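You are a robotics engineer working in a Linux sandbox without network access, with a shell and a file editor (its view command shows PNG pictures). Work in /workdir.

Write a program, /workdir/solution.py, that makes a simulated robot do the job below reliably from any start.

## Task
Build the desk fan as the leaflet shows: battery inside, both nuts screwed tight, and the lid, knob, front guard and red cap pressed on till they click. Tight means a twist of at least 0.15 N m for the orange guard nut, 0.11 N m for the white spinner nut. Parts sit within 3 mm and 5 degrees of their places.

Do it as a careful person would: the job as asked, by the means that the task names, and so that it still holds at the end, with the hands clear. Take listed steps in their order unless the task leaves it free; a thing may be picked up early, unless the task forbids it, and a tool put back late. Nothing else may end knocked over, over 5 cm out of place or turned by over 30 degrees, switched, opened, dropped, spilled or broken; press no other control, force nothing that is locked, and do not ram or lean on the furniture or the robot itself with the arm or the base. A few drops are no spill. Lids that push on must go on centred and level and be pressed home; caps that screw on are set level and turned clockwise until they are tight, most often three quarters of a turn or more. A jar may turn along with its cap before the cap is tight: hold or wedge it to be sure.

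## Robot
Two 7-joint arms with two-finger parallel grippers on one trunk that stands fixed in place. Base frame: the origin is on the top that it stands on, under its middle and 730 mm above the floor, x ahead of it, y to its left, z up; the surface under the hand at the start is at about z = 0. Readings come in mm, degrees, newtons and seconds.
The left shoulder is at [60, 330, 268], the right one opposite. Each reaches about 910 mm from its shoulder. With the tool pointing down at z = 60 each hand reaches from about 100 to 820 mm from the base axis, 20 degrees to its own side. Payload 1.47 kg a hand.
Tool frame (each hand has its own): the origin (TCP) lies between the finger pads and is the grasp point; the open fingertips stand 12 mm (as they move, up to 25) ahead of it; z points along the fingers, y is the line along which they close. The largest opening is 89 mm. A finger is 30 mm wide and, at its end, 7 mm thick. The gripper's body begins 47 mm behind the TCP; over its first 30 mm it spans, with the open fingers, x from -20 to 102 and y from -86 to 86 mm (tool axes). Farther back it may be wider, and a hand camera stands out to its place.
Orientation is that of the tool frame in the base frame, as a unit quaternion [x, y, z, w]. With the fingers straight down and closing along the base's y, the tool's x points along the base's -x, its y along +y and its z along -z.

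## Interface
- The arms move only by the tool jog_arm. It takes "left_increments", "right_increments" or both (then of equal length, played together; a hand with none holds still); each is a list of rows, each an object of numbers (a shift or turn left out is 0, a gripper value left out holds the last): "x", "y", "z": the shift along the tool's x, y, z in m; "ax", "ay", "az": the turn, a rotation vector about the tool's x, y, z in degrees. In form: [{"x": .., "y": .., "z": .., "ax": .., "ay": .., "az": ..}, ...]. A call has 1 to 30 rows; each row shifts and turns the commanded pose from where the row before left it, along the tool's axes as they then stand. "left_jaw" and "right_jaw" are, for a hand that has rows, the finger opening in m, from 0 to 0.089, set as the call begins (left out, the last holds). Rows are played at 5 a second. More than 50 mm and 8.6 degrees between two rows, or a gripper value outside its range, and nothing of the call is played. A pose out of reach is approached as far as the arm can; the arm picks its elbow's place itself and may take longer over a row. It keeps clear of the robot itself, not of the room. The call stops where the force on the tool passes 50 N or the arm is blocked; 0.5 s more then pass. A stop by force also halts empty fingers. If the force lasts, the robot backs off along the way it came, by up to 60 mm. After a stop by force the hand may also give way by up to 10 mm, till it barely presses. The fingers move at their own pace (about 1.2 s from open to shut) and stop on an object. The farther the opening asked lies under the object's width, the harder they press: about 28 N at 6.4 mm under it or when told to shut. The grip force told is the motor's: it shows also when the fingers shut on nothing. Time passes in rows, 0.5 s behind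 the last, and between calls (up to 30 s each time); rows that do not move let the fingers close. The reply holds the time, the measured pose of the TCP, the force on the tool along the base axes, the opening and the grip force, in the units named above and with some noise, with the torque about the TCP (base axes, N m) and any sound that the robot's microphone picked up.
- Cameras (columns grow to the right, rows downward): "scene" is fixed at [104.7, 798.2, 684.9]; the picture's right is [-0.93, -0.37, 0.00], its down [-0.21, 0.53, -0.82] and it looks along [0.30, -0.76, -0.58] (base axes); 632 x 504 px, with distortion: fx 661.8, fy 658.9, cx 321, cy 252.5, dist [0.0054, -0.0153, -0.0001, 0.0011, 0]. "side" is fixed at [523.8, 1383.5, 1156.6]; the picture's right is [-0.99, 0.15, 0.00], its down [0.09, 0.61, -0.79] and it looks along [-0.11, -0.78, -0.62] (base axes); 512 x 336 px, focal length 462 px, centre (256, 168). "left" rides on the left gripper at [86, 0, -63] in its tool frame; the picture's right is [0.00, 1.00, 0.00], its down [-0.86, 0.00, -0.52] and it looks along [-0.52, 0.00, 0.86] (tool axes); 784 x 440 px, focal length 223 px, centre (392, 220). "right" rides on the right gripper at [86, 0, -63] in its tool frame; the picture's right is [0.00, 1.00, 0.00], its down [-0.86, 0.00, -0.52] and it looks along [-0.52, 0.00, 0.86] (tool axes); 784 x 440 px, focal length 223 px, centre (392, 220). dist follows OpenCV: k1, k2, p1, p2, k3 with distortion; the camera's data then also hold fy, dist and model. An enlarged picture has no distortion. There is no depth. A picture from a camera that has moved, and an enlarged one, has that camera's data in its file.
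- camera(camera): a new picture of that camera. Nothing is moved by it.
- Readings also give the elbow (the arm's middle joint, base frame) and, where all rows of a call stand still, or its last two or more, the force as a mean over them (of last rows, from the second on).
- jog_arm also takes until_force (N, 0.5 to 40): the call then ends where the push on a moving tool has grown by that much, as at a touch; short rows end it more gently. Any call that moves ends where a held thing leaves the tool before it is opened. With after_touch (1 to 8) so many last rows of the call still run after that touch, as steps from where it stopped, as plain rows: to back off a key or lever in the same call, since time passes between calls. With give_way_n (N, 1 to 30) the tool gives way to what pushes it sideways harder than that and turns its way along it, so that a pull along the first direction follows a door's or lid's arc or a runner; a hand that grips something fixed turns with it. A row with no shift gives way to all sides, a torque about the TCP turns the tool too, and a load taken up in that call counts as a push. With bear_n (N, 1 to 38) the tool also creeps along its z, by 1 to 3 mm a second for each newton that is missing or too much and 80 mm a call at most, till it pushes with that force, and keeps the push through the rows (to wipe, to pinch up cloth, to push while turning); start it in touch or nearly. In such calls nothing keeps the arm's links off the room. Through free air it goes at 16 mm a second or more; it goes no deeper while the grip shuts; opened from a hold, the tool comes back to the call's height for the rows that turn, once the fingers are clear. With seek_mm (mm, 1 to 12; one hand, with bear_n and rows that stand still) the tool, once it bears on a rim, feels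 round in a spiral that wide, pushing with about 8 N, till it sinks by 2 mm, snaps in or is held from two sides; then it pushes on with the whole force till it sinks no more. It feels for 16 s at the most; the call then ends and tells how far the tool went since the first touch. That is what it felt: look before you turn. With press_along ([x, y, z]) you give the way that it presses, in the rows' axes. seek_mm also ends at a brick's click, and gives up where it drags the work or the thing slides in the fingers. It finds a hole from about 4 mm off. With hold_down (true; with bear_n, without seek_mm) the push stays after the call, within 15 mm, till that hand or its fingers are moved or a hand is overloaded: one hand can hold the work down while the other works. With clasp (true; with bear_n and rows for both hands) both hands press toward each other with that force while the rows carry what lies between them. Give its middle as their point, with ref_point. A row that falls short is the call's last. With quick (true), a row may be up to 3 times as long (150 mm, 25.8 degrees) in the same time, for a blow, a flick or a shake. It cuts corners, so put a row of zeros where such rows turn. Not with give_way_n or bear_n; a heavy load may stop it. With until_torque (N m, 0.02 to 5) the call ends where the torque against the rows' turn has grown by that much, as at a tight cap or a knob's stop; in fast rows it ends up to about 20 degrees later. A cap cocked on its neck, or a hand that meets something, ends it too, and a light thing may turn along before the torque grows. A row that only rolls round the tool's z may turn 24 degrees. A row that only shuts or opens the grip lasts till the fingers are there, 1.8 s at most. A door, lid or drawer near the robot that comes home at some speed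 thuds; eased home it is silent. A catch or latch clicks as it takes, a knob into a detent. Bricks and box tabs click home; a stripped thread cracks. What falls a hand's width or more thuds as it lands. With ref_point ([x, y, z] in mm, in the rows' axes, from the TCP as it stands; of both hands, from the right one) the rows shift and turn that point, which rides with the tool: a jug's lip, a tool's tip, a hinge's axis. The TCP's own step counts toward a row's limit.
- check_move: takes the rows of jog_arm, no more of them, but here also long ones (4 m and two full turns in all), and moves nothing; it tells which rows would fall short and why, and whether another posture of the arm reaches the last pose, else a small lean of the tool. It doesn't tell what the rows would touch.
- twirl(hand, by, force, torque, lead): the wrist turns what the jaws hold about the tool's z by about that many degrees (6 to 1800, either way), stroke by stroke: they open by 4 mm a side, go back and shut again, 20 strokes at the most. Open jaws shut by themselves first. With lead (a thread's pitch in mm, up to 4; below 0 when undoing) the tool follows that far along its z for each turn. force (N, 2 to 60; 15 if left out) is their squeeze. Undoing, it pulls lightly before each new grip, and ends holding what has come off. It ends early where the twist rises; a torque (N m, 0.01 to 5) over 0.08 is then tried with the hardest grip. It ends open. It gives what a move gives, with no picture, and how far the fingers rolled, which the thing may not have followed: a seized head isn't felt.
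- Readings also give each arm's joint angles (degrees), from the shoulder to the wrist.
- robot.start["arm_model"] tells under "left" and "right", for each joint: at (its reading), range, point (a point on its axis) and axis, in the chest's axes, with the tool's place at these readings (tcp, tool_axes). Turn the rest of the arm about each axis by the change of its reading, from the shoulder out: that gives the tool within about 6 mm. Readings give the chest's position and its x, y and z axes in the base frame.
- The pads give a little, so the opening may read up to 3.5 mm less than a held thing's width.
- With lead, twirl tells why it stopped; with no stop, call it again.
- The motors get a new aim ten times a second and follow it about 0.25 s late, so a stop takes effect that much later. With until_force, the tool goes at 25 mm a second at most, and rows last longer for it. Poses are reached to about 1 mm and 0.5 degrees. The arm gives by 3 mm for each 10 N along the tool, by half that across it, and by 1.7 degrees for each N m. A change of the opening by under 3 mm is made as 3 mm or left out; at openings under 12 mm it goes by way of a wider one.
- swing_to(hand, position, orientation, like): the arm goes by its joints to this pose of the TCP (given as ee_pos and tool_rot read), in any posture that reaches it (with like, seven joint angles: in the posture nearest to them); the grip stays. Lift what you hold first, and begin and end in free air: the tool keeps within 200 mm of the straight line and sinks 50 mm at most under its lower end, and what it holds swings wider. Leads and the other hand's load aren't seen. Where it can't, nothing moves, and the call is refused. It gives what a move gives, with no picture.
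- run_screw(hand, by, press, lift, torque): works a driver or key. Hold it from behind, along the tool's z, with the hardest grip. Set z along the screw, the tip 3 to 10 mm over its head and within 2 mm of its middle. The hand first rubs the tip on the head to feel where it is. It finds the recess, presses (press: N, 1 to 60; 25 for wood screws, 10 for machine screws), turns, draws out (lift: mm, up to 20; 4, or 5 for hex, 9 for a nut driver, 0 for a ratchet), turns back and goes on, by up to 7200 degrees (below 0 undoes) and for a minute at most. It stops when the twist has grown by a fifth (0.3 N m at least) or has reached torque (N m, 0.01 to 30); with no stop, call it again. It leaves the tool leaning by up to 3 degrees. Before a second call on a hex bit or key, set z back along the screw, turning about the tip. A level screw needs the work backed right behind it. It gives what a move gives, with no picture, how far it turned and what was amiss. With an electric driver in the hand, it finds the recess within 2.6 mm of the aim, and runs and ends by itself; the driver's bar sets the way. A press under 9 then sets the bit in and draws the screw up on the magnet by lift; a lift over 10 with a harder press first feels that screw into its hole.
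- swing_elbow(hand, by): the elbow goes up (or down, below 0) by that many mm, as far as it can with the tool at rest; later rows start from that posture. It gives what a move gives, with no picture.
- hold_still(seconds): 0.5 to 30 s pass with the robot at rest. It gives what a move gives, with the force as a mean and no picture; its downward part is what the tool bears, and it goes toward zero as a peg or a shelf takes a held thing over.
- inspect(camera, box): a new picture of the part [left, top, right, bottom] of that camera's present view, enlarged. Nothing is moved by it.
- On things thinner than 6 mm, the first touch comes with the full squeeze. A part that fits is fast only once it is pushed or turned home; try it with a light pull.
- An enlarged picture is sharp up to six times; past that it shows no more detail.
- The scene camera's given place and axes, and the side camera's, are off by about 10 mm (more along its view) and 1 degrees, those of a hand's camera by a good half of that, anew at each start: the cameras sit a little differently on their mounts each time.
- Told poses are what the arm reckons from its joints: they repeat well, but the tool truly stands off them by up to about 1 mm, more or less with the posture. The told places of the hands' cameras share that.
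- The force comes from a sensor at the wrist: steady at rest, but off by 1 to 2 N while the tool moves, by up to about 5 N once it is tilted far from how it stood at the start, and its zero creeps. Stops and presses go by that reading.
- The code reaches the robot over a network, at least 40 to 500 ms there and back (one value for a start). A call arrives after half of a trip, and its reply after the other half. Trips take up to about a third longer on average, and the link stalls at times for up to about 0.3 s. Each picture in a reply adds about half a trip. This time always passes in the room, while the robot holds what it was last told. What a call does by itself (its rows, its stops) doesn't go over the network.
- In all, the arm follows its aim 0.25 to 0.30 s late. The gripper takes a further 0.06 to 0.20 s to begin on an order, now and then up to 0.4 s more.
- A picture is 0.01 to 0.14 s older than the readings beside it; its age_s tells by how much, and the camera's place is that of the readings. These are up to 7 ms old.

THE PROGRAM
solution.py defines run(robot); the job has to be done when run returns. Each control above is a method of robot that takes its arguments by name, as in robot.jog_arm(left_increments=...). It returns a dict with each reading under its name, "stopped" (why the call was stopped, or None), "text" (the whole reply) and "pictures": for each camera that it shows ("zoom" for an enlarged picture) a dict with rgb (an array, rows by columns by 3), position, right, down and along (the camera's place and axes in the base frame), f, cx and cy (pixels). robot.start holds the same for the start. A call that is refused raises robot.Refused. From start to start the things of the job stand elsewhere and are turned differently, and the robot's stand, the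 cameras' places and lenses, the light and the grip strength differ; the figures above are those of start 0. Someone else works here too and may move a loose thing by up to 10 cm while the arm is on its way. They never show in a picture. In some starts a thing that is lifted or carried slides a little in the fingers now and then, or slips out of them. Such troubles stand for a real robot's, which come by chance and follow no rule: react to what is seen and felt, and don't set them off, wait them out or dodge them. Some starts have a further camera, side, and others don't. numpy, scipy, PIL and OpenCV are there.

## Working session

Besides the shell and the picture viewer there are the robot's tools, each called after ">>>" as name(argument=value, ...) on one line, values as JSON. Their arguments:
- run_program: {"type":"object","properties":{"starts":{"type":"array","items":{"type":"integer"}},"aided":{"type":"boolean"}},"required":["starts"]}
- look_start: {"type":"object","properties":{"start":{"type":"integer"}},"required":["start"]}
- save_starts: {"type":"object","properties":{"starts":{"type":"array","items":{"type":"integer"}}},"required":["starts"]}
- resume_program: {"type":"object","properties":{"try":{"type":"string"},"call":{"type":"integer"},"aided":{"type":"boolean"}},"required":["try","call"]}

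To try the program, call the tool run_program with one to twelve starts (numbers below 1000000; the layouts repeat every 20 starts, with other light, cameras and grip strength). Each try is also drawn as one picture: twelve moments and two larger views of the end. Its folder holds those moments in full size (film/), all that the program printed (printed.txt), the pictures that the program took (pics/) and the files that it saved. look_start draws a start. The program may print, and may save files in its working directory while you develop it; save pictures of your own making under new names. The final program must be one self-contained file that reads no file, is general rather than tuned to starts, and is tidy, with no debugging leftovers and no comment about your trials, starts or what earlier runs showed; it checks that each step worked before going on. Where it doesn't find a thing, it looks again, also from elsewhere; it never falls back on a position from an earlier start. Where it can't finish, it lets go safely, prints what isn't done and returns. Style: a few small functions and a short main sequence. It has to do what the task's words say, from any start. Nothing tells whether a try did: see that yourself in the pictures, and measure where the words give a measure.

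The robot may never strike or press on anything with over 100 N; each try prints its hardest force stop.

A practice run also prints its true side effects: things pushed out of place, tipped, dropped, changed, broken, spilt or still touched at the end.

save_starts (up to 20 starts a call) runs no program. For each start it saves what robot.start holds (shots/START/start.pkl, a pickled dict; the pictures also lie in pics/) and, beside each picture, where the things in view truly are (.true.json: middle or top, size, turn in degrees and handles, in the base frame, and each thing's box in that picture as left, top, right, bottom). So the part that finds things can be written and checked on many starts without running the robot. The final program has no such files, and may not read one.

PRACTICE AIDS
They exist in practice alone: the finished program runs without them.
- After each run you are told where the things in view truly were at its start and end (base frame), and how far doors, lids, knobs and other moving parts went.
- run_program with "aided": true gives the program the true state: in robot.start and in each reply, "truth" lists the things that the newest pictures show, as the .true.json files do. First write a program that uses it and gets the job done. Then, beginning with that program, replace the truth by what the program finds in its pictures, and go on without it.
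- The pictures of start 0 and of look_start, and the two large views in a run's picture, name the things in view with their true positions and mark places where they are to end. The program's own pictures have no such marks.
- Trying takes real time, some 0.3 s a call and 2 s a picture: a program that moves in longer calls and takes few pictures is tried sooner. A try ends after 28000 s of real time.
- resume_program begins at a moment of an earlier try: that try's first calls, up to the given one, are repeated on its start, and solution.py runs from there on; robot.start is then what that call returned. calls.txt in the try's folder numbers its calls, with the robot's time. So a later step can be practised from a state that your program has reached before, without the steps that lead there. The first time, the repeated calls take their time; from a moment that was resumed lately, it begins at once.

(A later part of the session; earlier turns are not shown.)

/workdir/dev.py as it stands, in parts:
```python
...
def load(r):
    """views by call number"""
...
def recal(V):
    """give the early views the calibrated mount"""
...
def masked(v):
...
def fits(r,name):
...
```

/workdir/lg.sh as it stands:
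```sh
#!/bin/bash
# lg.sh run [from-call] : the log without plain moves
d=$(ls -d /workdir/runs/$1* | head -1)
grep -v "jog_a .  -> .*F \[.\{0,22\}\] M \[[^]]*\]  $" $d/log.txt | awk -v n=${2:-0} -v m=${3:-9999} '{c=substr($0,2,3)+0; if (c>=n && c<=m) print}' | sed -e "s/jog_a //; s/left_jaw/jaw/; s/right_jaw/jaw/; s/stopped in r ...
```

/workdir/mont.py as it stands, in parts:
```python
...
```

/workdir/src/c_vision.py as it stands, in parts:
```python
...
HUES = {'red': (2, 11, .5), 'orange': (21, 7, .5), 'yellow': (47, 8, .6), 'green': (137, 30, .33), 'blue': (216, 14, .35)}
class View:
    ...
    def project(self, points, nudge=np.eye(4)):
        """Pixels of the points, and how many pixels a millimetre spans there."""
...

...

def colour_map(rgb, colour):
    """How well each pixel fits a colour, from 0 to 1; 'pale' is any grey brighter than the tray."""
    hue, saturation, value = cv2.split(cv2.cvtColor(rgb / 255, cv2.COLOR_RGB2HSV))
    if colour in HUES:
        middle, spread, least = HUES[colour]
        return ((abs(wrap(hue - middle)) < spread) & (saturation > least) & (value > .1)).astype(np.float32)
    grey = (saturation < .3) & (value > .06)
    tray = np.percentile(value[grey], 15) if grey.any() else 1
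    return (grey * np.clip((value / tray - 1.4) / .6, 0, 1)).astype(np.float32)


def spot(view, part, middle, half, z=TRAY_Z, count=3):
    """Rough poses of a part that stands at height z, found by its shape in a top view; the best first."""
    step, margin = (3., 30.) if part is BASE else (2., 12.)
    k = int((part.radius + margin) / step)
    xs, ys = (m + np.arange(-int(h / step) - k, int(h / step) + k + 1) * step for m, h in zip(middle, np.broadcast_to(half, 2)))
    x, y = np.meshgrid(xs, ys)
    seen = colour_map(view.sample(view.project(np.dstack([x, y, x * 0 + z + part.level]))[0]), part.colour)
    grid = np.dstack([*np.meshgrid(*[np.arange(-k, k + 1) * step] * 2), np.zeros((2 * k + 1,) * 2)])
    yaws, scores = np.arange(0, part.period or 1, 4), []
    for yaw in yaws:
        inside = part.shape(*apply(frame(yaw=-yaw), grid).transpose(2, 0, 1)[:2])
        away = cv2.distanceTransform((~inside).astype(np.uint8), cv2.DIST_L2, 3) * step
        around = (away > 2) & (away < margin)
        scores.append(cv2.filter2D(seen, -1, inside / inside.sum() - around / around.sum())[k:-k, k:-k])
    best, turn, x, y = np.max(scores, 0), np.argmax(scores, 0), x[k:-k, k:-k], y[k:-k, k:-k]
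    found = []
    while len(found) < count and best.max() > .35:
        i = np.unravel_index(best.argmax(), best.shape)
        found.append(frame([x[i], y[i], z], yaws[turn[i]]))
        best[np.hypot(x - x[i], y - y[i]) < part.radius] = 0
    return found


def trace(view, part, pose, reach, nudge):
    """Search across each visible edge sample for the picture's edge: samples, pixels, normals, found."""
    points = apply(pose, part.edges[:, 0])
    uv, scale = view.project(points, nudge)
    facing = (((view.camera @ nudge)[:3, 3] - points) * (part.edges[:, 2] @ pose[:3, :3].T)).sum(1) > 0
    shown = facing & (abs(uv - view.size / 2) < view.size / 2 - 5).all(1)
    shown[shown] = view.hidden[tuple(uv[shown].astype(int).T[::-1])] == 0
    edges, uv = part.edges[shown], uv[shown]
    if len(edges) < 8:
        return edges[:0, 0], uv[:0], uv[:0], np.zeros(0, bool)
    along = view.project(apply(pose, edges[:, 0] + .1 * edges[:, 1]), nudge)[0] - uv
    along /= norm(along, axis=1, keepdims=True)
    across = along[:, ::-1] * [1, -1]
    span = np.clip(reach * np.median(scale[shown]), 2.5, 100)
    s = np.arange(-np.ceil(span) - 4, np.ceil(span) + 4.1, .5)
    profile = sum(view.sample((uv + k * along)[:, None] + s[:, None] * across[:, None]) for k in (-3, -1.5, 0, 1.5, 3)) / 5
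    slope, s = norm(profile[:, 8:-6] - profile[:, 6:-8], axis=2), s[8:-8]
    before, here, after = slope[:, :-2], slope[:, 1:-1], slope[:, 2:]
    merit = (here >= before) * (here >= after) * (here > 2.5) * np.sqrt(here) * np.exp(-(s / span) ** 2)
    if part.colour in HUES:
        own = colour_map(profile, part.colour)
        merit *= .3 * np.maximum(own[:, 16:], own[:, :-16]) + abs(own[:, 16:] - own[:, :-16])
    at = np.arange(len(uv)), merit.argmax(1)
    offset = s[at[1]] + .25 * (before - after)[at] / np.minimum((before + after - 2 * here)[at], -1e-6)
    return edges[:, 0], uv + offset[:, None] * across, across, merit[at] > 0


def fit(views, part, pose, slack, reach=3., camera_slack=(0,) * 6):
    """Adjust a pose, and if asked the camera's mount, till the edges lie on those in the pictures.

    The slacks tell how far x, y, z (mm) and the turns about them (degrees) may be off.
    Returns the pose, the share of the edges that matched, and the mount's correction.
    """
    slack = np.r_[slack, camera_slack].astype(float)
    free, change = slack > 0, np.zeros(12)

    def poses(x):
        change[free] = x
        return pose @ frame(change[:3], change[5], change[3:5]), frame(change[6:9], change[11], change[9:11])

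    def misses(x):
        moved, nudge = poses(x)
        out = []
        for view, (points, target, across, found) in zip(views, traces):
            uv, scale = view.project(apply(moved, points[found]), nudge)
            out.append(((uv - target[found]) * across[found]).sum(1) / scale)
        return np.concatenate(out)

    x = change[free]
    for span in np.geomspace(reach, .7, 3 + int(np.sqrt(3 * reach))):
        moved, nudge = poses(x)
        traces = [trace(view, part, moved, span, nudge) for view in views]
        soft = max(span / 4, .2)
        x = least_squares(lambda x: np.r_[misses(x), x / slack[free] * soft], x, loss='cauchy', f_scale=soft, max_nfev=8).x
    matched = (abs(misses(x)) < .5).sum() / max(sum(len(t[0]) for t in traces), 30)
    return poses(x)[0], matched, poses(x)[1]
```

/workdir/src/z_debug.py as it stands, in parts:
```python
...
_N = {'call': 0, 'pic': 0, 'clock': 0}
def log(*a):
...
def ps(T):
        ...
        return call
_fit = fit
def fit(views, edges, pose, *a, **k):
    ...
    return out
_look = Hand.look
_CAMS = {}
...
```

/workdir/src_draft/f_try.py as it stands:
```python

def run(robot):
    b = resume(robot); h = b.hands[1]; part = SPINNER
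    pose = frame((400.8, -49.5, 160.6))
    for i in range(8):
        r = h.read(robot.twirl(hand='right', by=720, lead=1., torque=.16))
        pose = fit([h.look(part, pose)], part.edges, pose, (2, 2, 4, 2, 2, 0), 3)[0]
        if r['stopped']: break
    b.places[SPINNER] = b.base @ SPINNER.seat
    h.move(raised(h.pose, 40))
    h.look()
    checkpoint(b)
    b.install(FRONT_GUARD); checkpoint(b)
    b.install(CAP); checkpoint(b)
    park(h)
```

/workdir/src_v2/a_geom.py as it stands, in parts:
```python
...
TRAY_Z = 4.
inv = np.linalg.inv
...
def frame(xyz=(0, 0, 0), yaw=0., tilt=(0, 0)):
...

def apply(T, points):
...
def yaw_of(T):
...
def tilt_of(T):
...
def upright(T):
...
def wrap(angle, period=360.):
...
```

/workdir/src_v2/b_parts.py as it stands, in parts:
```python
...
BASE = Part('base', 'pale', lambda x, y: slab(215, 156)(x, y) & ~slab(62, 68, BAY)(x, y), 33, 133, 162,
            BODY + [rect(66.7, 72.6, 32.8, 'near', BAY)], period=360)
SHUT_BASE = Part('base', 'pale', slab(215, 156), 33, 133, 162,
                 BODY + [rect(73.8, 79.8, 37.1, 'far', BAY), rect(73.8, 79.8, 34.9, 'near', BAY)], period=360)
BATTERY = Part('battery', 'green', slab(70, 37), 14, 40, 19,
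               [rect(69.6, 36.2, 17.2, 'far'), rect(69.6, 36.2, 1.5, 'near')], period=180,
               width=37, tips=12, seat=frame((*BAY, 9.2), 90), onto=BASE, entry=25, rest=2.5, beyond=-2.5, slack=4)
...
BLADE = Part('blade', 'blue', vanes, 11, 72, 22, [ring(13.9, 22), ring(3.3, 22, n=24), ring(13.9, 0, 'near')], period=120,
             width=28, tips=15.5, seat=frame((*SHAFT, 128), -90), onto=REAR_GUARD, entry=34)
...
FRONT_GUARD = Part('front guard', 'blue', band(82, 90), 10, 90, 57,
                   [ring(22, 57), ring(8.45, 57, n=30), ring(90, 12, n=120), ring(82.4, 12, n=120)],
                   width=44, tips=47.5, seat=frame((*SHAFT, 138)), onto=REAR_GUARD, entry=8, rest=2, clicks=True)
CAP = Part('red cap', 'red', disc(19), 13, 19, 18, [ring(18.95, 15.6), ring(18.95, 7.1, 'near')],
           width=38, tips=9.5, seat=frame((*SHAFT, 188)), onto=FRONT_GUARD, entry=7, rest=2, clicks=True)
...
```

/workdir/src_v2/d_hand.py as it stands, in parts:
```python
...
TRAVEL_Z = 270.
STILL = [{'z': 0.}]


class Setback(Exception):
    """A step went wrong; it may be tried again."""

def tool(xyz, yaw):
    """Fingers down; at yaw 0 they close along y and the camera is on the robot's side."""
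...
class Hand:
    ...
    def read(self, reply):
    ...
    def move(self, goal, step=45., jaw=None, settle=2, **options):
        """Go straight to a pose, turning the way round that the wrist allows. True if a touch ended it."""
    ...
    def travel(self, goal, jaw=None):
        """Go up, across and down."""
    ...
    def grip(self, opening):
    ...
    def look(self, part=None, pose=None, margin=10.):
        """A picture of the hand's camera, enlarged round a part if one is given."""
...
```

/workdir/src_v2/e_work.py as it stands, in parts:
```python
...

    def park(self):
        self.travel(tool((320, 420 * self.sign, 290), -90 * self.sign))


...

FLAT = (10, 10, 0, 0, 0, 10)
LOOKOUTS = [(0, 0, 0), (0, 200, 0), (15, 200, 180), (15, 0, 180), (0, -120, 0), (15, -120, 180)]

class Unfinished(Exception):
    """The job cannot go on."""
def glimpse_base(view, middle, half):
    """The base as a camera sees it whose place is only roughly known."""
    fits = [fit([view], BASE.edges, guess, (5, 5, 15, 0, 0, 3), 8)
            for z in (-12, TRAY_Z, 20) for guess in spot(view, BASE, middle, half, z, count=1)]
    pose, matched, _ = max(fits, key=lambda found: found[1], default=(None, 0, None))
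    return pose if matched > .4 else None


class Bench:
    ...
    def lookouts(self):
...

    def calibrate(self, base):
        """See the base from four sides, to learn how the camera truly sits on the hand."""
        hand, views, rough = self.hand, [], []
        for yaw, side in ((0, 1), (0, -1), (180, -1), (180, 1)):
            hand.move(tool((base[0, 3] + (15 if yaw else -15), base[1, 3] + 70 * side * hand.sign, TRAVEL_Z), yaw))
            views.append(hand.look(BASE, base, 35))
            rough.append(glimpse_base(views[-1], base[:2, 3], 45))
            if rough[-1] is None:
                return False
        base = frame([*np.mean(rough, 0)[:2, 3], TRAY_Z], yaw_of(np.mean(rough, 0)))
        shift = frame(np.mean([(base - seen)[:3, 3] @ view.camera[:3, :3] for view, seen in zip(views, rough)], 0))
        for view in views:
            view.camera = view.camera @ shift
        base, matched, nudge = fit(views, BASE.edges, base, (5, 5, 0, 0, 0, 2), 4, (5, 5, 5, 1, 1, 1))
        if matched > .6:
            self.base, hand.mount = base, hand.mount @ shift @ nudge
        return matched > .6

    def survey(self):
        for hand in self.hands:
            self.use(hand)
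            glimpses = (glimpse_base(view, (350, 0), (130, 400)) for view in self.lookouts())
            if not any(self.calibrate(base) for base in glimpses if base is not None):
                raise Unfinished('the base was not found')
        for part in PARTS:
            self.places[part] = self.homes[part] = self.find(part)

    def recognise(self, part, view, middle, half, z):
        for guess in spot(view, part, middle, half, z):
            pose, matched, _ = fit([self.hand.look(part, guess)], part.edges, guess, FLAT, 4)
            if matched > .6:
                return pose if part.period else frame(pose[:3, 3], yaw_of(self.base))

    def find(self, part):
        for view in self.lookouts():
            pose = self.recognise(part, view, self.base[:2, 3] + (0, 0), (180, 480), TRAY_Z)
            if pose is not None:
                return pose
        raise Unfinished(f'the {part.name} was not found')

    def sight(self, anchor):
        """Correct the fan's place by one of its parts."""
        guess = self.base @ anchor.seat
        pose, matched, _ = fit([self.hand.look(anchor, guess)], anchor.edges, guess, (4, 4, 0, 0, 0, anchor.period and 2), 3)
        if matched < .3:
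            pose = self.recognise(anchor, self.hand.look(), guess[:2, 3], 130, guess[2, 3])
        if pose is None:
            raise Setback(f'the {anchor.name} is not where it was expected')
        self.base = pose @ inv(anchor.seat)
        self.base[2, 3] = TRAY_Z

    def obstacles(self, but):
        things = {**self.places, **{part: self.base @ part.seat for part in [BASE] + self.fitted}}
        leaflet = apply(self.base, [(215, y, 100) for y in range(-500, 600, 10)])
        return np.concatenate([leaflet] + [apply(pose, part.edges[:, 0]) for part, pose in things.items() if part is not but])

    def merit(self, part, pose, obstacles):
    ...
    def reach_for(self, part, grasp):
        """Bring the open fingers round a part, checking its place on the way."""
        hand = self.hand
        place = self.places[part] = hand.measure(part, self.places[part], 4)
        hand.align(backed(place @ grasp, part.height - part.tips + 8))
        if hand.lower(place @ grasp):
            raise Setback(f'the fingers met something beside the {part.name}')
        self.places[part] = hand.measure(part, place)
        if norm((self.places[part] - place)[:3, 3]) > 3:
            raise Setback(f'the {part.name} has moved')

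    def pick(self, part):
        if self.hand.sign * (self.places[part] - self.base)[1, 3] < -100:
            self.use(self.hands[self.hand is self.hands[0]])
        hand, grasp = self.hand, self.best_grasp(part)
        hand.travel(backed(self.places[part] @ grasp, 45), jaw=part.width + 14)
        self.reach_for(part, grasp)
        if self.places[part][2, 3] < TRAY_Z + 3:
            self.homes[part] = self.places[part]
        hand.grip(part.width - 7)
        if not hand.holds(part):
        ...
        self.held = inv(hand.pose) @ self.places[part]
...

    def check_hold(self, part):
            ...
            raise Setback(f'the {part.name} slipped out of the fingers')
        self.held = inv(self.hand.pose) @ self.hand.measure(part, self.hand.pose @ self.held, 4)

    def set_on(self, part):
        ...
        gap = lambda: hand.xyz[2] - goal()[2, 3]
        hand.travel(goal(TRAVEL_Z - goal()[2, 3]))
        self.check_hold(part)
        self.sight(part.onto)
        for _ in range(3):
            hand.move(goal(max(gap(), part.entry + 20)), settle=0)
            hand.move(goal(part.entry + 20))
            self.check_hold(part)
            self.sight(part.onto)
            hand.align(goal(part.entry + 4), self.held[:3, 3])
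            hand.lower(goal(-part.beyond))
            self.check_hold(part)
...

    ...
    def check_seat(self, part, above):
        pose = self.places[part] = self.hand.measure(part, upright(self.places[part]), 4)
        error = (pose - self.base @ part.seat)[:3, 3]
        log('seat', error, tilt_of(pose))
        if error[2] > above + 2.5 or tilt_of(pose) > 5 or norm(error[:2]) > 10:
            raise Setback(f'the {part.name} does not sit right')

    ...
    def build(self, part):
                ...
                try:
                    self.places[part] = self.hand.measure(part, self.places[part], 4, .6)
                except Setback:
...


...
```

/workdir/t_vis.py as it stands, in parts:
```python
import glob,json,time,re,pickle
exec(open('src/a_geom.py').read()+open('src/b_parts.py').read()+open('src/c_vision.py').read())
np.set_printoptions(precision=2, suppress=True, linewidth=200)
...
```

View /tmp/m.png

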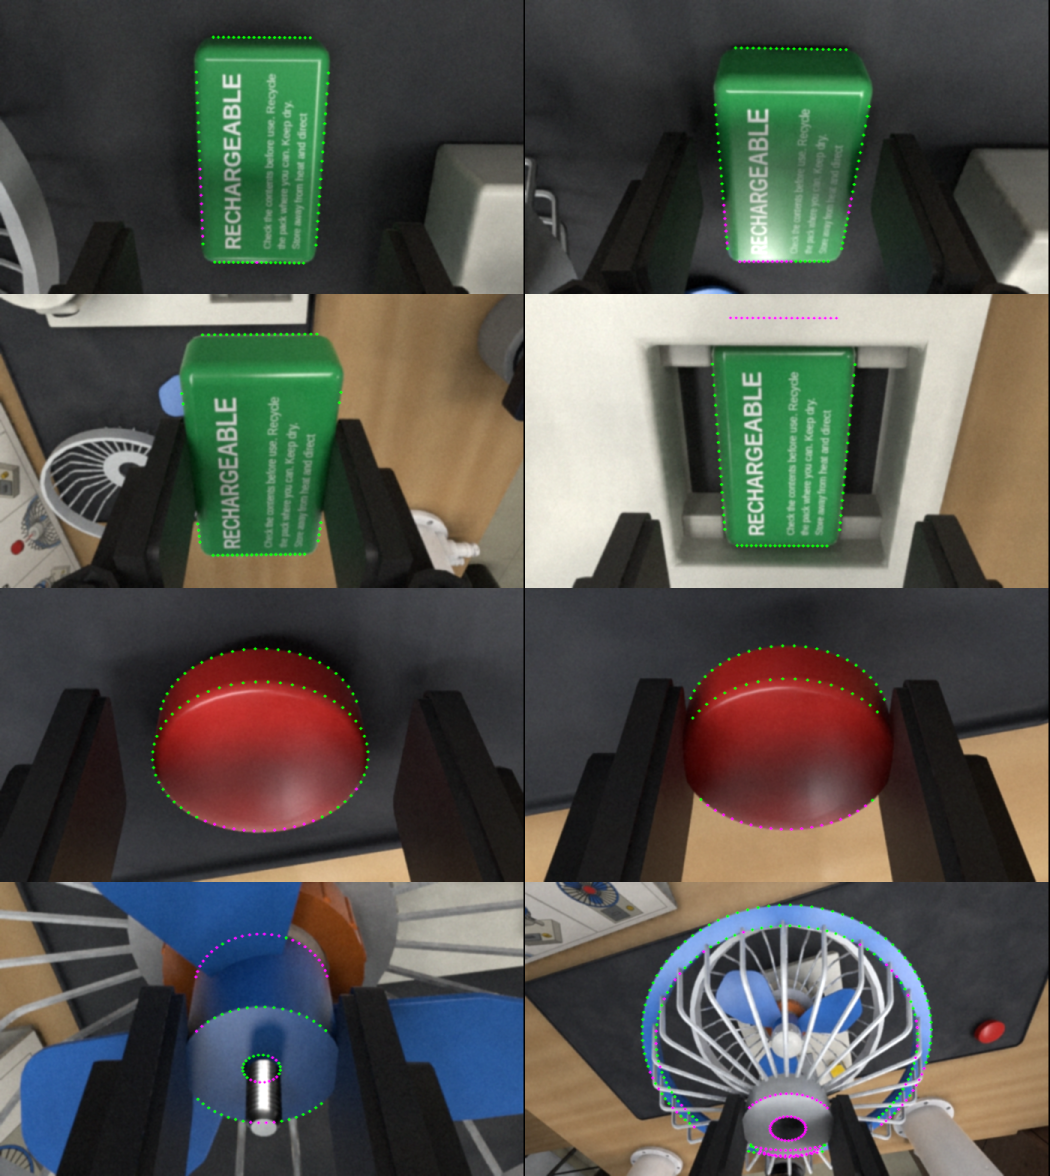

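```bash
cd /workdir && python3 - <<'EOF'
p='src/c_vision.py'; s=open(p).read()
s=s.replace('''        own = colour_map(profile, part.colour)
        merit *= .3 * np.maximum(own[:, 16:], own[:, :-16]) + abs(own[:, 16:] - own[:, :-16])
''','''        own = tint(profile, part.colour)
        merit *= .25 + abs(own[:, 16:] - own[:, :-16])
''')
old=s[s.index('def colour_map'):s.index('def spot')]
new='''def hsv(rgb):
    return cv2.split(cv2.cvtColor(rgb / 255, cv2.COLOR_RGB2HSV))


def tint(rgb, colour):
    """The saturation of those pixels that have a colour's hue."""
    (hue, saturation, value), (middle, spread, _) = hsv(rgb), HUES[colour]
    return saturation * (abs(wrap(hue - middle)) < spread) * (value > .1)


def colour_map(rgb, colour):
    """How well each pixel fits a colour, from 0 to 1; 'pale' is any grey brighter than the tray."""
    if colour in HUES:
        return (tint(rgb, colour) > HUES[colour][2]).astype(np.float32)
    _, saturation, value = hsv(rgb)
    grey = (saturation < .3) & (value > .06)
    tray = np.percentile(value[grey], 15) if grey.any() else 1
    return (grey * np.clip((value / tray - 1.4) / .6, 0, 1)).astype(np.float32)


'''
s=s.replace(old,new); open(p,'w').write(s)
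EOF
cat > t3.py <<'EOF'
exec(open('dev.py').read())
V=recal(load('020_start1'))
for part in (BATTERY,BLADE,FRONT_GUARD,CAP):
    seen=set()
    for f in fits('020_start1',part.name):
        if f['call'] in seen or not 50<f['call']<409 or f['T'] is None: continue
        seen.add(f['call']); v=masked(V[f['call']])
        g=frame(f['pose'][:3,3]-f['moved'],yaw_of(f['pose']))
        a,qa,_=fit([v],part,g,(6,6,6,0,0,part.period and 6),4)
        b,qb,_=fit([v],part,g,(6,6,6,8,8,part.period and 6),4)
        print(part.name,f['call'],f['q'],'| L',a[:3,3].round(1),f'{qa:.2f}','| F',b[:3,3].round(1),f'{tilt_of(b):.1f} {qb:.2f}','| T',f['T'])
EOF
python3 t3.py
```

```text
battery 55 0.88 | L [435.5  32.6   3. ] 0.88 | F [436.1  32.9   4.5] 3.0 1.00 | T [437.  33.  14.]
battery 62 0.95 | L [434.6  32.9   3.9] 0.99 | F [434.6  32.9   3.9] 0.1 0.99 | T [437.  33.  14.]
battery 65 0.95 | L [435.3  33.8  33.3] 1.00 | F [435.2  33.7  33.2] 0.2 1.00 | T [437.  34.  43.]
battery 68 0.93 | L [268.7 -80.3 235.5] 1.00 | F [268.8 -80.2 235.4] 0.2 1.00 | T [269. -82. 246.]
battery 72 0.91 | L [269.4 -76.9  56.3] 1.00 | F [269.3 -78.   57.7] 1.6 1.00 | T [270. -80.  68.]
battery 78 0.97 | L [270.3 -80.3  37.3] 1.00 | F [270.3 -80.6  37.7] 0.4 1.00 | T [270. -82.  48.]
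battery 80 0.89 | L [268.2 -73.1  21.7] 0.85 | F [268.6 -78.2  27.1] 6.8 0.98 | T [268. -80.  35.]
battery 83 0.97 | L [268.8 -86.1  61.4] 0.96 | F [269.4 -83.4  58.6] 3.2 1.00 | T [270. -85.  68.]
battery 89 0.7 | L [269.1 -78.2  16.2] 0.62 | F [269.1 -78.   16.2] 0.4 0.60 | T [269. -80.  26.]
battery 93 0.95 | L [269.6 -80.9  14.3] 0.75 | F [269.4 -75.8  13.2] 10.7 0.96 | T [270. -80.  23.]
blade 286 0.85 | L [293.2  67.5   5. ] 0.85 | F [293.2  67.5   5. ] 0.1 0.85 | T [287.  58.  15.]
blade 289 0.83 | L [292.9  67.9   4.4] 0.83 | F [292.9  67.8   4.4] 0.1 0.83 | T [287.  58.  15.]
blade 292 0.77 | L [292.9  67.6  33.7] 0.86 | F [293.   67.5  33.8] 0.3 0.86 | T [287.  58.  44.]
blade 295 0.8 | L [ 399.1 -102.9  228.5] 0.85 | F [ 399.1 -102.9  228.5] 0.0 0.85 | T [390. -97. 239.]
blade 299 0.77 | L [ 399.  -102.8  185.2] 0.85 | F [ 398.9 -102.9  185.3] 0.3 0.84 | T [389. -98. 196.]
blade 307 0.75 | L [ 399.  -102.8  132.3] 0.79 | F [ 399.  -102.9  132.4] 0.2 0.79 | T [390. -98. 143.]
blade 311 0.88 | L [ 399.  -102.9  132.8] 0.86 | F [ 399.  -102.9  132.8] 0.1 0.85 | T [390. -98. 143.]
front guard 357 0.93 | L [ 413.8 -383.5    4.2] 0.95 | F [ 413.8 -383.5    4.2] 0.3 0.94 | T [ 414. -384.   33.]
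front guard 364 0.75 | L [ 413.7 -383.6    4.3] 0.82 | F [ 413.7 -383.6    4.3] 0.2 0.83 | T [ 414. -384.   33.]
front guard 367 0.73 | L [ 413.4 -383.1   33.9] 0.80 | F [ 413.4 -383.1   33.8] 0.3 0.81 | T [ 414. -383.   62.]
front guard 370 0.76 | L [ 400.1 -103.1  197.8] 0.81 | F [ 400.1 -103.1  197.7] 0.3 0.84 | T [ 401. -104.  226.]
front guard 374 0.77 | L [ 400.6 -104.7  169. ] 0.84 | F [ 400.7 -104.7  169. ] 0.3 0.86 | T [ 401. -105.  197.]
front guard 378 0.75 | L [ 401.2 -104.   143.6] 0.83 | F [ 401.2 -104.   143.6] 0.2 0.84 | T [ 402. -104.  172.]
front guard 382 0.92 | L [ 401.2 -103.9  143.6] 0.90 | F [ 401.2 -103.9  143.6] 0.3 0.92 | T [ 402. -104.  172.]
front guard 397 0.85 | L [ 401.3 -104.   142.5] 0.87 | F [ 401.3 -104.   142.4] 0.3 0.90 | T [ 402. -104.  171.]
red cap 401 1.0 | L [ 261.8 -411.7    3.7] 0.98 | F [ 262.1 -411.8    4. ] 0.8 0.98 | T [ 263. -412.   13.]
red cap 404 1.0 | L [ 261.7 -411.4    3.9] 1.00 | F [ 261.3 -411.3    3.6] 0.7 1.00 | T [ 263. -412.   13.]
red cap 407 0.98 | L [ 262.1 -411.9   33.4] 1.00 | F [ 261.8 -411.8   33.2] 0.4 1.00 | T [ 263. -412.   43.]
```

```bash
cd /workdir && cat src/f_try.py; ./lg.sh 021_start2 | cut -c1-170 | head -50
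```

```text
def run(robot):
    b = Bench(robot)
    for hand in b.hands:
        b.use(hand)
        glimpses = (glimpse_base(view, (350, 0), (130, 400)) for view in b.lookouts())
        any(b.calibrate(base) for base in glimpses if base is not None)
        for yaw in (90, 45, 0, -45, -90)[::hand.sign]:
            for z in (270, 180, 110):
                hand.move(tool(apply(b.base, (-61.5, 0, z)), yaw))
                fit([hand.look(BASE, b.base)], BASE.edges, b.base, (4, 4, 0, 0, 0, 2), 3)
            hand.rise()
        for yaw in (-90, -135, 180, 135, 90)[::hand.sign]:
            for z in (280, 220):
                hand.move(tool(apply(b.base, (50, 0, z)), yaw))
                fit([hand.look(BASE, b.base)], BASE.edges, b.base, (4, 4, 0, 0, 0, 2), 3)
            hand.rise()
[ 4 11s] fit f001 base [336.17 -66.53 -9.37] yaw -0.3 tilt [0. 0.] q 0.40 moved [-1.83 -6.53 2.63]
[ 4 11s] fit f002 base [337.67 -53.2 20.98] yaw -0.1 tilt [0. 0.] q 0.69 moved [-0.33 3.8 16.98]
[ 4 11s] fit f003 base [337.67 -53.19 20.98] yaw -0.1 tilt [0. 0.] q 0.69 moved [-0.33 -2.19 0.98]
[ 6 14s] fit f004 base [337.9 -56.22 -12.68] yaw -1.3 tilt [0. 0.] q 0.25 moved [ 0.23 2.99 -0.68]
[ 6 14s] fit f005 base [338.01 -53.38 20.6 ] yaw -0.2 tilt [0. 0.] q 0.80 moved [ 0.34 2.82 16.6 ]
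[ 6 14s] fit f006 base [338.01 -53.38 20.59] yaw -0.2 tilt [0. 0.] q 0.80 moved [ 0.34 -3.18 0.59]
[ 8 17s] fit f007 base [337.14 -47.18 -11.25] yaw -0.1 tilt [0. 0.] q 0.28 moved [-0.53 0.03 0.75]
[ 8 17s] fit f008 base [337.99 -53.46 20.33] yaw -0.1 tilt [0. 0.] q 0.71 moved [-2.68 -3.26 16.33]
[ 8 17s] fit f009 base [337.99 -53.46 20.34] yaw -0.1 tilt [0. 0.] q 0.71 moved [0.32 2.74 0.34]
[ 10 24s] fit f010 base [313.39 -39.45 -17.27] yaw 2.3 tilt [0. 0.] q 0.26 moved [-0.29 1.75 -5.27]
[ 10 24s] fit f011 base [328.03 -50.62 21.6 ] yaw -0.1 tilt [0. 0.] q 0.85 moved [ 5.35 -3.41 17.6 ]
[ 10 24s] fit f012 base [327.99 -50.61 21.6 ] yaw -0.1 tilt [0. 0.] q 0.85 moved [-0.69 2.59 1.6 ]
[ 12 27s] fit f013 base [309.51 -56.39 -17.22] yaw -3.3 tilt [0. 0.] q 0.19 moved [-1.16 -0.18 -5.22]
[ 12 27s] fit f014 base [326.49 -50.19 19.56] yaw -0.1 tilt [0. 0.] q 0.72 moved [ 6.82 3.01 15.56]
[ 12 27s] fit f015 base [326.49 -50.19 19.56] yaw -0.1 tilt [0. 0.] q 0.72 moved [-2.18 -2.99 -0.44]
[ 12 27s] fit f019 base [332.79 -51.84 4. ] yaw -0.0 tilt [0. 0.] q 0.82 moved [0.16 0.07 0. ]
[ 14 32s] fit f020 base [332.71 -52.25 4. ] yaw 0.2 tilt [0. 0.] q 0.79 moved [-0.09 -0.41 0. ]
[ 16 34s] fit f021 base [331.89 -51.27 4. ] yaw 0.3 tilt [0. 0.] q 0.67 moved [-0.9 0.57 0. ]
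[ 18 37s] fit f022 base [331.29 -50.21 4. ] yaw 0.5 tilt [0. 0.] q 0.50 moved [-1.5 1.63 0. ]
[ 21 42s] fit f023 base [333.22 -52.07 4. ] yaw 0.1 tilt [0. 0.] q 0.82 moved [ 0.43 -0.23 0. ]
[ 23 44s] fit f024 base [332.85 -51.8 4. ] yaw 0.0 tilt [0. 0.] q 0.67 moved [0.06 0.05 0. ]
[ 25 46s] fit f025 base [332.45 -51.47 4. ] yaw -0.1 tilt [0. 0.] q 0.58 moved [-0.34 0.37 0. ]
[ 28 51s] fit f026 base [333.27 -52.1 4. ] yaw -0.0 tilt [0. 0.] q 0.78 moved [ 0.48 -0.26 0. ]
[ 30 53s] fit f027 base [333.35 -51.79 4. ] yaw -0.1 tilt [0. 0.] q 0.75 moved [0.56 0.05 0. ]
[ 32 56s] fit f028 base [332.86 -51.59 4. ] yaw -0.1 tilt [0. 0.] q 0.76 moved [0.07 0.26 0. ]
[ 35 61s] fit f029 base [333.47 -52.2 4. ] yaw -0.0 tilt [0. 0.] q 0.81 moved [ 0.68 -0.36 0. ]
[ 37 63s] fit f030 base [333.24 -52.2 4. ] yaw -0.1 tilt [0. 0.] q 0.66 moved [ 0.45 -0.35 0. ]
[ 39 65s] fit f031 base [333.39 -52.18 4. ] yaw -0.1 tilt [0. 0.] q 0.78 moved [ 0.6 -0.34 0. ]
[ 43 77s] fit f032 base [333.07 -52.26 4. ] yaw -0.2 tilt [0. 0.] q 0.85 moved [ 0.28 -0.41 0. ]
[ 45 80s] fit f033 base [332.58 -52.73 4. ] yaw -0.2 tilt [0. 0.] q 0.84 moved [-0.22 -0.89 0. ]
[ 47 82s] fit f034 base [332.63 -53.23 4. ] yaw -0.2 tilt [0. 0.] q 0.65 moved [-0.16 -1.39 0. ]
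[ 50 86s] fit f035 base [333.19 -51.23 4. ] yaw -0.1 tilt [0. 0.] q 0.78 moved [0.4 0.61 0. ]
[ 52 89s] fit f036 base [332.54 -51.95 4. ] yaw -0.1 tilt [0. 0.] q 0.72 moved [-0.25 -0.1 0. ]
[ 55 93s] fit f037 base [333.13 -51.72 4. ] yaw 0.0 tilt [0. 0.] q 0.83 moved [0.34 0.12 0. ]
[ 57 96s] fit f038 base [332.63 -51.9 4. ] yaw 0.0 tilt [0. 0.] q 0.81 moved [-0.16 -0.05 0. ]
[ 60 100s] fit f039 base [333.14 -51.66 4. ] yaw -0.2 tilt [0. 0.] q 0.95 moved [0.35 0.19 0. ]
[ 62 102s] fit f040 base [332.78 -51.67 4. ] yaw -0.2 tilt [0. 0.] q 0.81 moved [-0.02 0.17 0. ]
[ 65 107s] fit f041 base [332.84 -52.04 4. ] yaw -0.1 tilt [0. 0.] q 0.89 moved [ 0.05 -0.2 0. ]
[ 67 109s] fit f042 base [332.6 -51.95 4. ] yaw -0.1 tilt [0. 0.] q 0.82 moved [-0.19 -0.11 0. ]
[ 70 114s] fit f043 base [332.92 -51.86 4. ] yaw -0.1 tilt [0. 0.] q 0.82 moved [ 0.13 -0.02 0. ]
[ 72 116s] fit f044 base [332.51 -51.66 4. ] yaw -0.1 tilt [0. 0.] q 0.75 moved [-0.28 0.18 0. ]
[ 77 133s] fit f045 base [322.63 -47.96 -0.65] yaw 0.7 tilt [0. 0.] q 0.71 moved [-3.37 -2.96 11.35]
[ 77 133s] fit f046 base [322.63 -47.96 -0.66] yaw 0.7 tilt [0. 0.] q 0.70 moved [-0.37 0.04 -4.66]
[ 77 133s] fit f047 base [322.63 -47.96 -0.64] yaw 0.7 tilt [0. 0.] q 0.71 moved [ -0.37 0.04 -20.64]
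[ 79 136s] fit f048 base [322.49 -48.15 -0.15] yaw 0.6 tilt [0. 0.] q 0.75 moved [-0.14 -3.19 11.85]
[ 79 136s] fit f049 base [322.49 -48.14 -0.11] yaw 0.6 tilt [0. 0.] q 0.76 moved [-0.14 -0.18 -4.11]
[ 79 136s] fit f050 base [322.49 -48.15 -0.14] yaw 0.6 tilt [0. 0.] q 0.76 moved [ 2.85 5.81 -20.14]
[ 81 140s] fit f051 base [323.64 -48.14 -2.54] yaw 0.7 tilt [0. 0.] q 0.71 moved [ 1.01 -0.18 9.46]
[ 81 140s] fit f052 base [323.65 -48.14 -2.53] yaw 0.7 tilt [0. 0.] q 0.70 moved [ 1.01 -0.18 -6.53]
[ 81 140s] fit f053 base [323.52 -37.98 17.95] yaw 0.7 tilt [0. 0.] q 0.44 moved [ 0.89 0.97 -2.05]
```

```bash
cd /workdir && python3 - <<'EOF'
p='src/c_vision.py'; s=open(p).read()
s=s.replace('''def fit(views, part, pose, slack, reach=3., camera_slack=(0,) * 6):
    """Adjust a pose, and if asked the camera's mount, till the edges lie on those in the pictures.

    The slacks tell how far x, y, z (mm) and the turns about them (degrees) may be off.
    Returns the pose, the share of the edges that matched, and the mount's correction.
    """
    slack = np.r_[slack, camera_slack].astype(float)
    free, change = slack > 0, np.zeros(12)

    def poses(x):
        change[free] = x
        return pose @ frame(change[:3], change[5], change[3:5]), frame(change[6:9], change[11], change[9:11])
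''','''def fit(views, part, pose, slack, reach=4., axes=None, camera_slack=(0,) * 6):
    """Adjust a pose, and if asked the camera's mount, till the part's edges lie on those in the pictures.

    The slacks tell how far x, y, z (mm) and the turns about them (degrees) may be off, in the part's or the given axes.
    Returns the pose, the share of the edges that matched, and the mount's correction.
    """
    slack = np.r_[slack[:5], part.period and slack[5], camera_slack].astype(float)
    free, change, axes = slack > 0, np.zeros(12), pose if axes is None else axes
    within = inv(axes) @ pose

    def poses(x):
        change[free] = x
        return axes @ frame(change[:3], change[5], change[3:5]) @ within, frame(change[6:9], change[11], change[9:11])
''')
open(p,'w').write(s)

p='src/e_work.py'; s=open(p).read()
old=s[:s.index('    def park')]
s=s.replace(old,'''
    def measure(self, part, guess, held=False):
        """A part's pose, by the least change to the guess that explains a new picture."""
        view = self.look(part, guess)
        for reach in (4, 10):
            fits = [fit([view], part, guess, slack, reach, self.pose if held else None) for slack in (HELD if held else LYING)]
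            best = max(matched for _, matched, _ in fits)
            if best > .6:
                pose = next(pose for pose, matched, _ in fits if matched > best - .15)
                note(view, part, guess, pose, fits)
                return pose
        note(view, part, guess, guess, fits)
        raise Setback(f'the {part.name} is not where it was expected')

''')
s=s.replace("FLAT = (10, 10, 0, 0, 0, 10)\n","")
s=s.replace("fit([view], BASE.edges, guess,","fit([view], BASE, guess,")
old=s[s.index('    def calibrate'):s.index('    def survey')]
s=s.replace(old,'''    def calibrate(self, base):
        """See the base from all sides, from far and near, to learn how the camera truly sits on the hand."""
        hand, views, rough = self.hand, [], []
        for x, y, z, yaw in ((-15, 70, 270, 0), (-15, -70, 270, 0), (-60, 0, 160, 90), (15, -70, 270, 180), (15, 70, 270, 180), (-60, 0, 160, 270)):
            hand.travel(tool((base[0, 3] + x, base[1, 3] + y * hand.sign, z), yaw * hand.sign))
            views.append(hand.look(BASE, base, 35))
            if z == TRAVEL_Z:
                rough.append((glimpse_base(views[-1], base[:2, 3], 45), views[-1].camera[:3, :3]))
                if rough[-1][0] is None:
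                    return False
        base = np.mean([seen for seen, _ in rough], 0)
        base = frame([*base[:2, 3], TRAY_Z], yaw_of(base))
        shift = frame(np.mean([(base - seen)[:3, 3] @ axes for seen, axes in rough], 0))
        for view in views:
            view.camera = view.camera @ shift
        base, matched, nudge = fit(views, BASE, base, (5, 5, 0, 0, 0, 2), camera_slack=(5, 5, 5, 1, 1, 1))
        log('calibrated', ps(base), matched, ps(shift @ nudge))
        if matched > .6:
            self.base, hand.mount = base, hand.mount @ shift @ nudge
        return matched > .6

''')
old=s[s.index('    def recognise'):s.index('    def obstacles')]
s=s.replace(old,'''    def recognise(self, part, view, middle, half, z):
        for guess in spot(view, part, middle, half, z):
            with suppress(Setback):
                pose = self.hand.measure(part, guess)
                return pose if part.period else pose @ frame(yaw=yaw_of(self.base) - yaw_of(pose))

    def find(self, part):
        """Look for a part on the tray, and then on top of the fan."""
        for view in self.lookouts():
            for z in (TRAY_Z, 40, 105, 150, 190):
                pose = self.recognise(part, view, self.base[:2, 3], (180, 480) if z < 50 else 170, z)
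                if pose is not None:
                    return pose
        raise Unfinished(f'the {part.name} was not found')

    def sight(self, anchor):
        """Correct the fan's place by one of its parts."""
        guess = self.base @ anchor.seat
        view = self.hand.look(anchor, guess)
        pose, matched, _ = fit([view], anchor, guess, (4, 4, 0, 0, 0, 2))
        note(view, anchor, guess, pose, [(pose, matched, 0)])
        if matched < .3:
            pose = self.recognise(anchor, self.hand.look(), guess[:2, 3], 130, guess[2, 3])
        if pose is None:
            raise Setback(f'the {anchor.name} is not where it was expected')
        self.base = upright(pose) @ inv(anchor.seat)
        self.base[2, 3] = TRAY_Z

''')
s=s.replace("hand.measure(part, self.places[part], 4)\n        hand.align","hand.measure(part, self.places[part])\n        hand.align")
s=s.replace("hand.grip(part.width - 7)","hand.grip(part.width - 9)")
s=s.replace("self.hand.pose @ self.held, 4)","self.hand.pose @ self.held, held=True)")
s=s.replace("upright(self.places[part]), 4)","upright(self.places[part]))")
s=s.replace("self.hand.measure(part, self.places[part], 4, .6)","self.hand.measure(part, self.places[part])")
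s=s.replace('''        hand.travel(goal(TRAVEL_Z - goal()[2, 3]))
        self.check_hold(part)
        self.sight(part.onto)
        for _ in range(3):
            hand.move(goal(max(gap(), part.entry + 20)), settle=0)
            hand.move(goal(part.entry + 20))
            self.check_hold(part)
            self.sight(part.onto)
            hand.align''','''        for _ in range(3):
            hand.travel(goal(TRAVEL_Z - goal()[2, 3]))
            self.check_hold(part)
            self.sight(part.onto)
            hand.move(goal(part.entry + 12))
            self.check_hold(part)
            hand.align''')
s=s.replace("tilt_of(pose) > 5 or","tilt_of(pose) > 8 or")
open(p,'w').write(s)

p='src/d_hand.py'; s=open(p).read()
s=s.replace("STILL = [{'z': 0.}]\n","""STILL = [{'z': 0.}]
# The ways in which a part may have moved, the likelier first: as it lies, and in the tool's axes as it is held.
LYING = [(6, 6, 0, 0, 0, 6), (6, 6, 6, 0, 0, 6), (6, 6, 6, 8, 8, 6)]
HELD = [(0, 3, 0, 0, 0, 3), (0, 3, 6, 0, 0, 3)] + LYING[1:]
""")
open(p,'w').write(s)
p='src/a_geom.py'; s=open(p).read()
s="from contextlib import suppress\n\n"+s
open(p,'w').write(s)

p='src/z_debug.py'; s=open(p).read()
old=s[s.index('_fit = fit'):s.index('_look = Hand.look')]
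new='''_NOTES = []
def note(v, part, guess, pose, fits):
    im = np.ascontiguousarray(v.rgb[:, :, ::-1].astype(np.uint8))
    pts, target, across, found = trace(v, part, pose, .7, np.eye(4))
    if len(pts):
        uv, sc = v.project(apply(pose, pts))
        ok = found & (abs(((uv - target) * across).sum(1) / sc) < .5)
        for (u, w), o in zip(uv, ok): cv2.circle(im, (int(u * 8), int(w * 8)), 12, (0, 255, 0) if o else (255, 0, 255), -1, cv2.LINE_AA, 3)
    name = part.name
    cv2.imwrite(f"c{_N['call']:03d}_{name.replace(' ', '')}.jpg", im, [cv2.IMWRITE_JPEG_QUALITY, 80])
    key = {'red cap': 'red centre', 'base': 'fan base', 'battery': 'battery pack', 'lid': 'battery lid'}.get(name, name)
    tr = [(t['centre'], t['yaw'], t['tilt']) for t in _N.get('truth', []) if key in t['name']]
    qs = ' '.join(f"{'*' * (f[0] is pose)}{f[1]:.2f}"for f in fits)
    log("   fit", name, ps(pose), 'q', qs, 'moved', pose[:3, 3] - guess[:3, 3], *(['T', *tr[0]] if tr else []))
    _NOTES.append(dict(call=_N['call'], part=name, shut=part is SHUT_BASE, guess=guess, pose=pose, fits=[f[:2] for f in fits], truth=tr[0] if tr else None))
    pickle.dump(_NOTES, open('notes.pkl', 'wb'))
'''
s=s.replace(old,new); open(p,'w').write(s)
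EOF
./build.sh e_work.py
```

```text
801 ../solution.py
```

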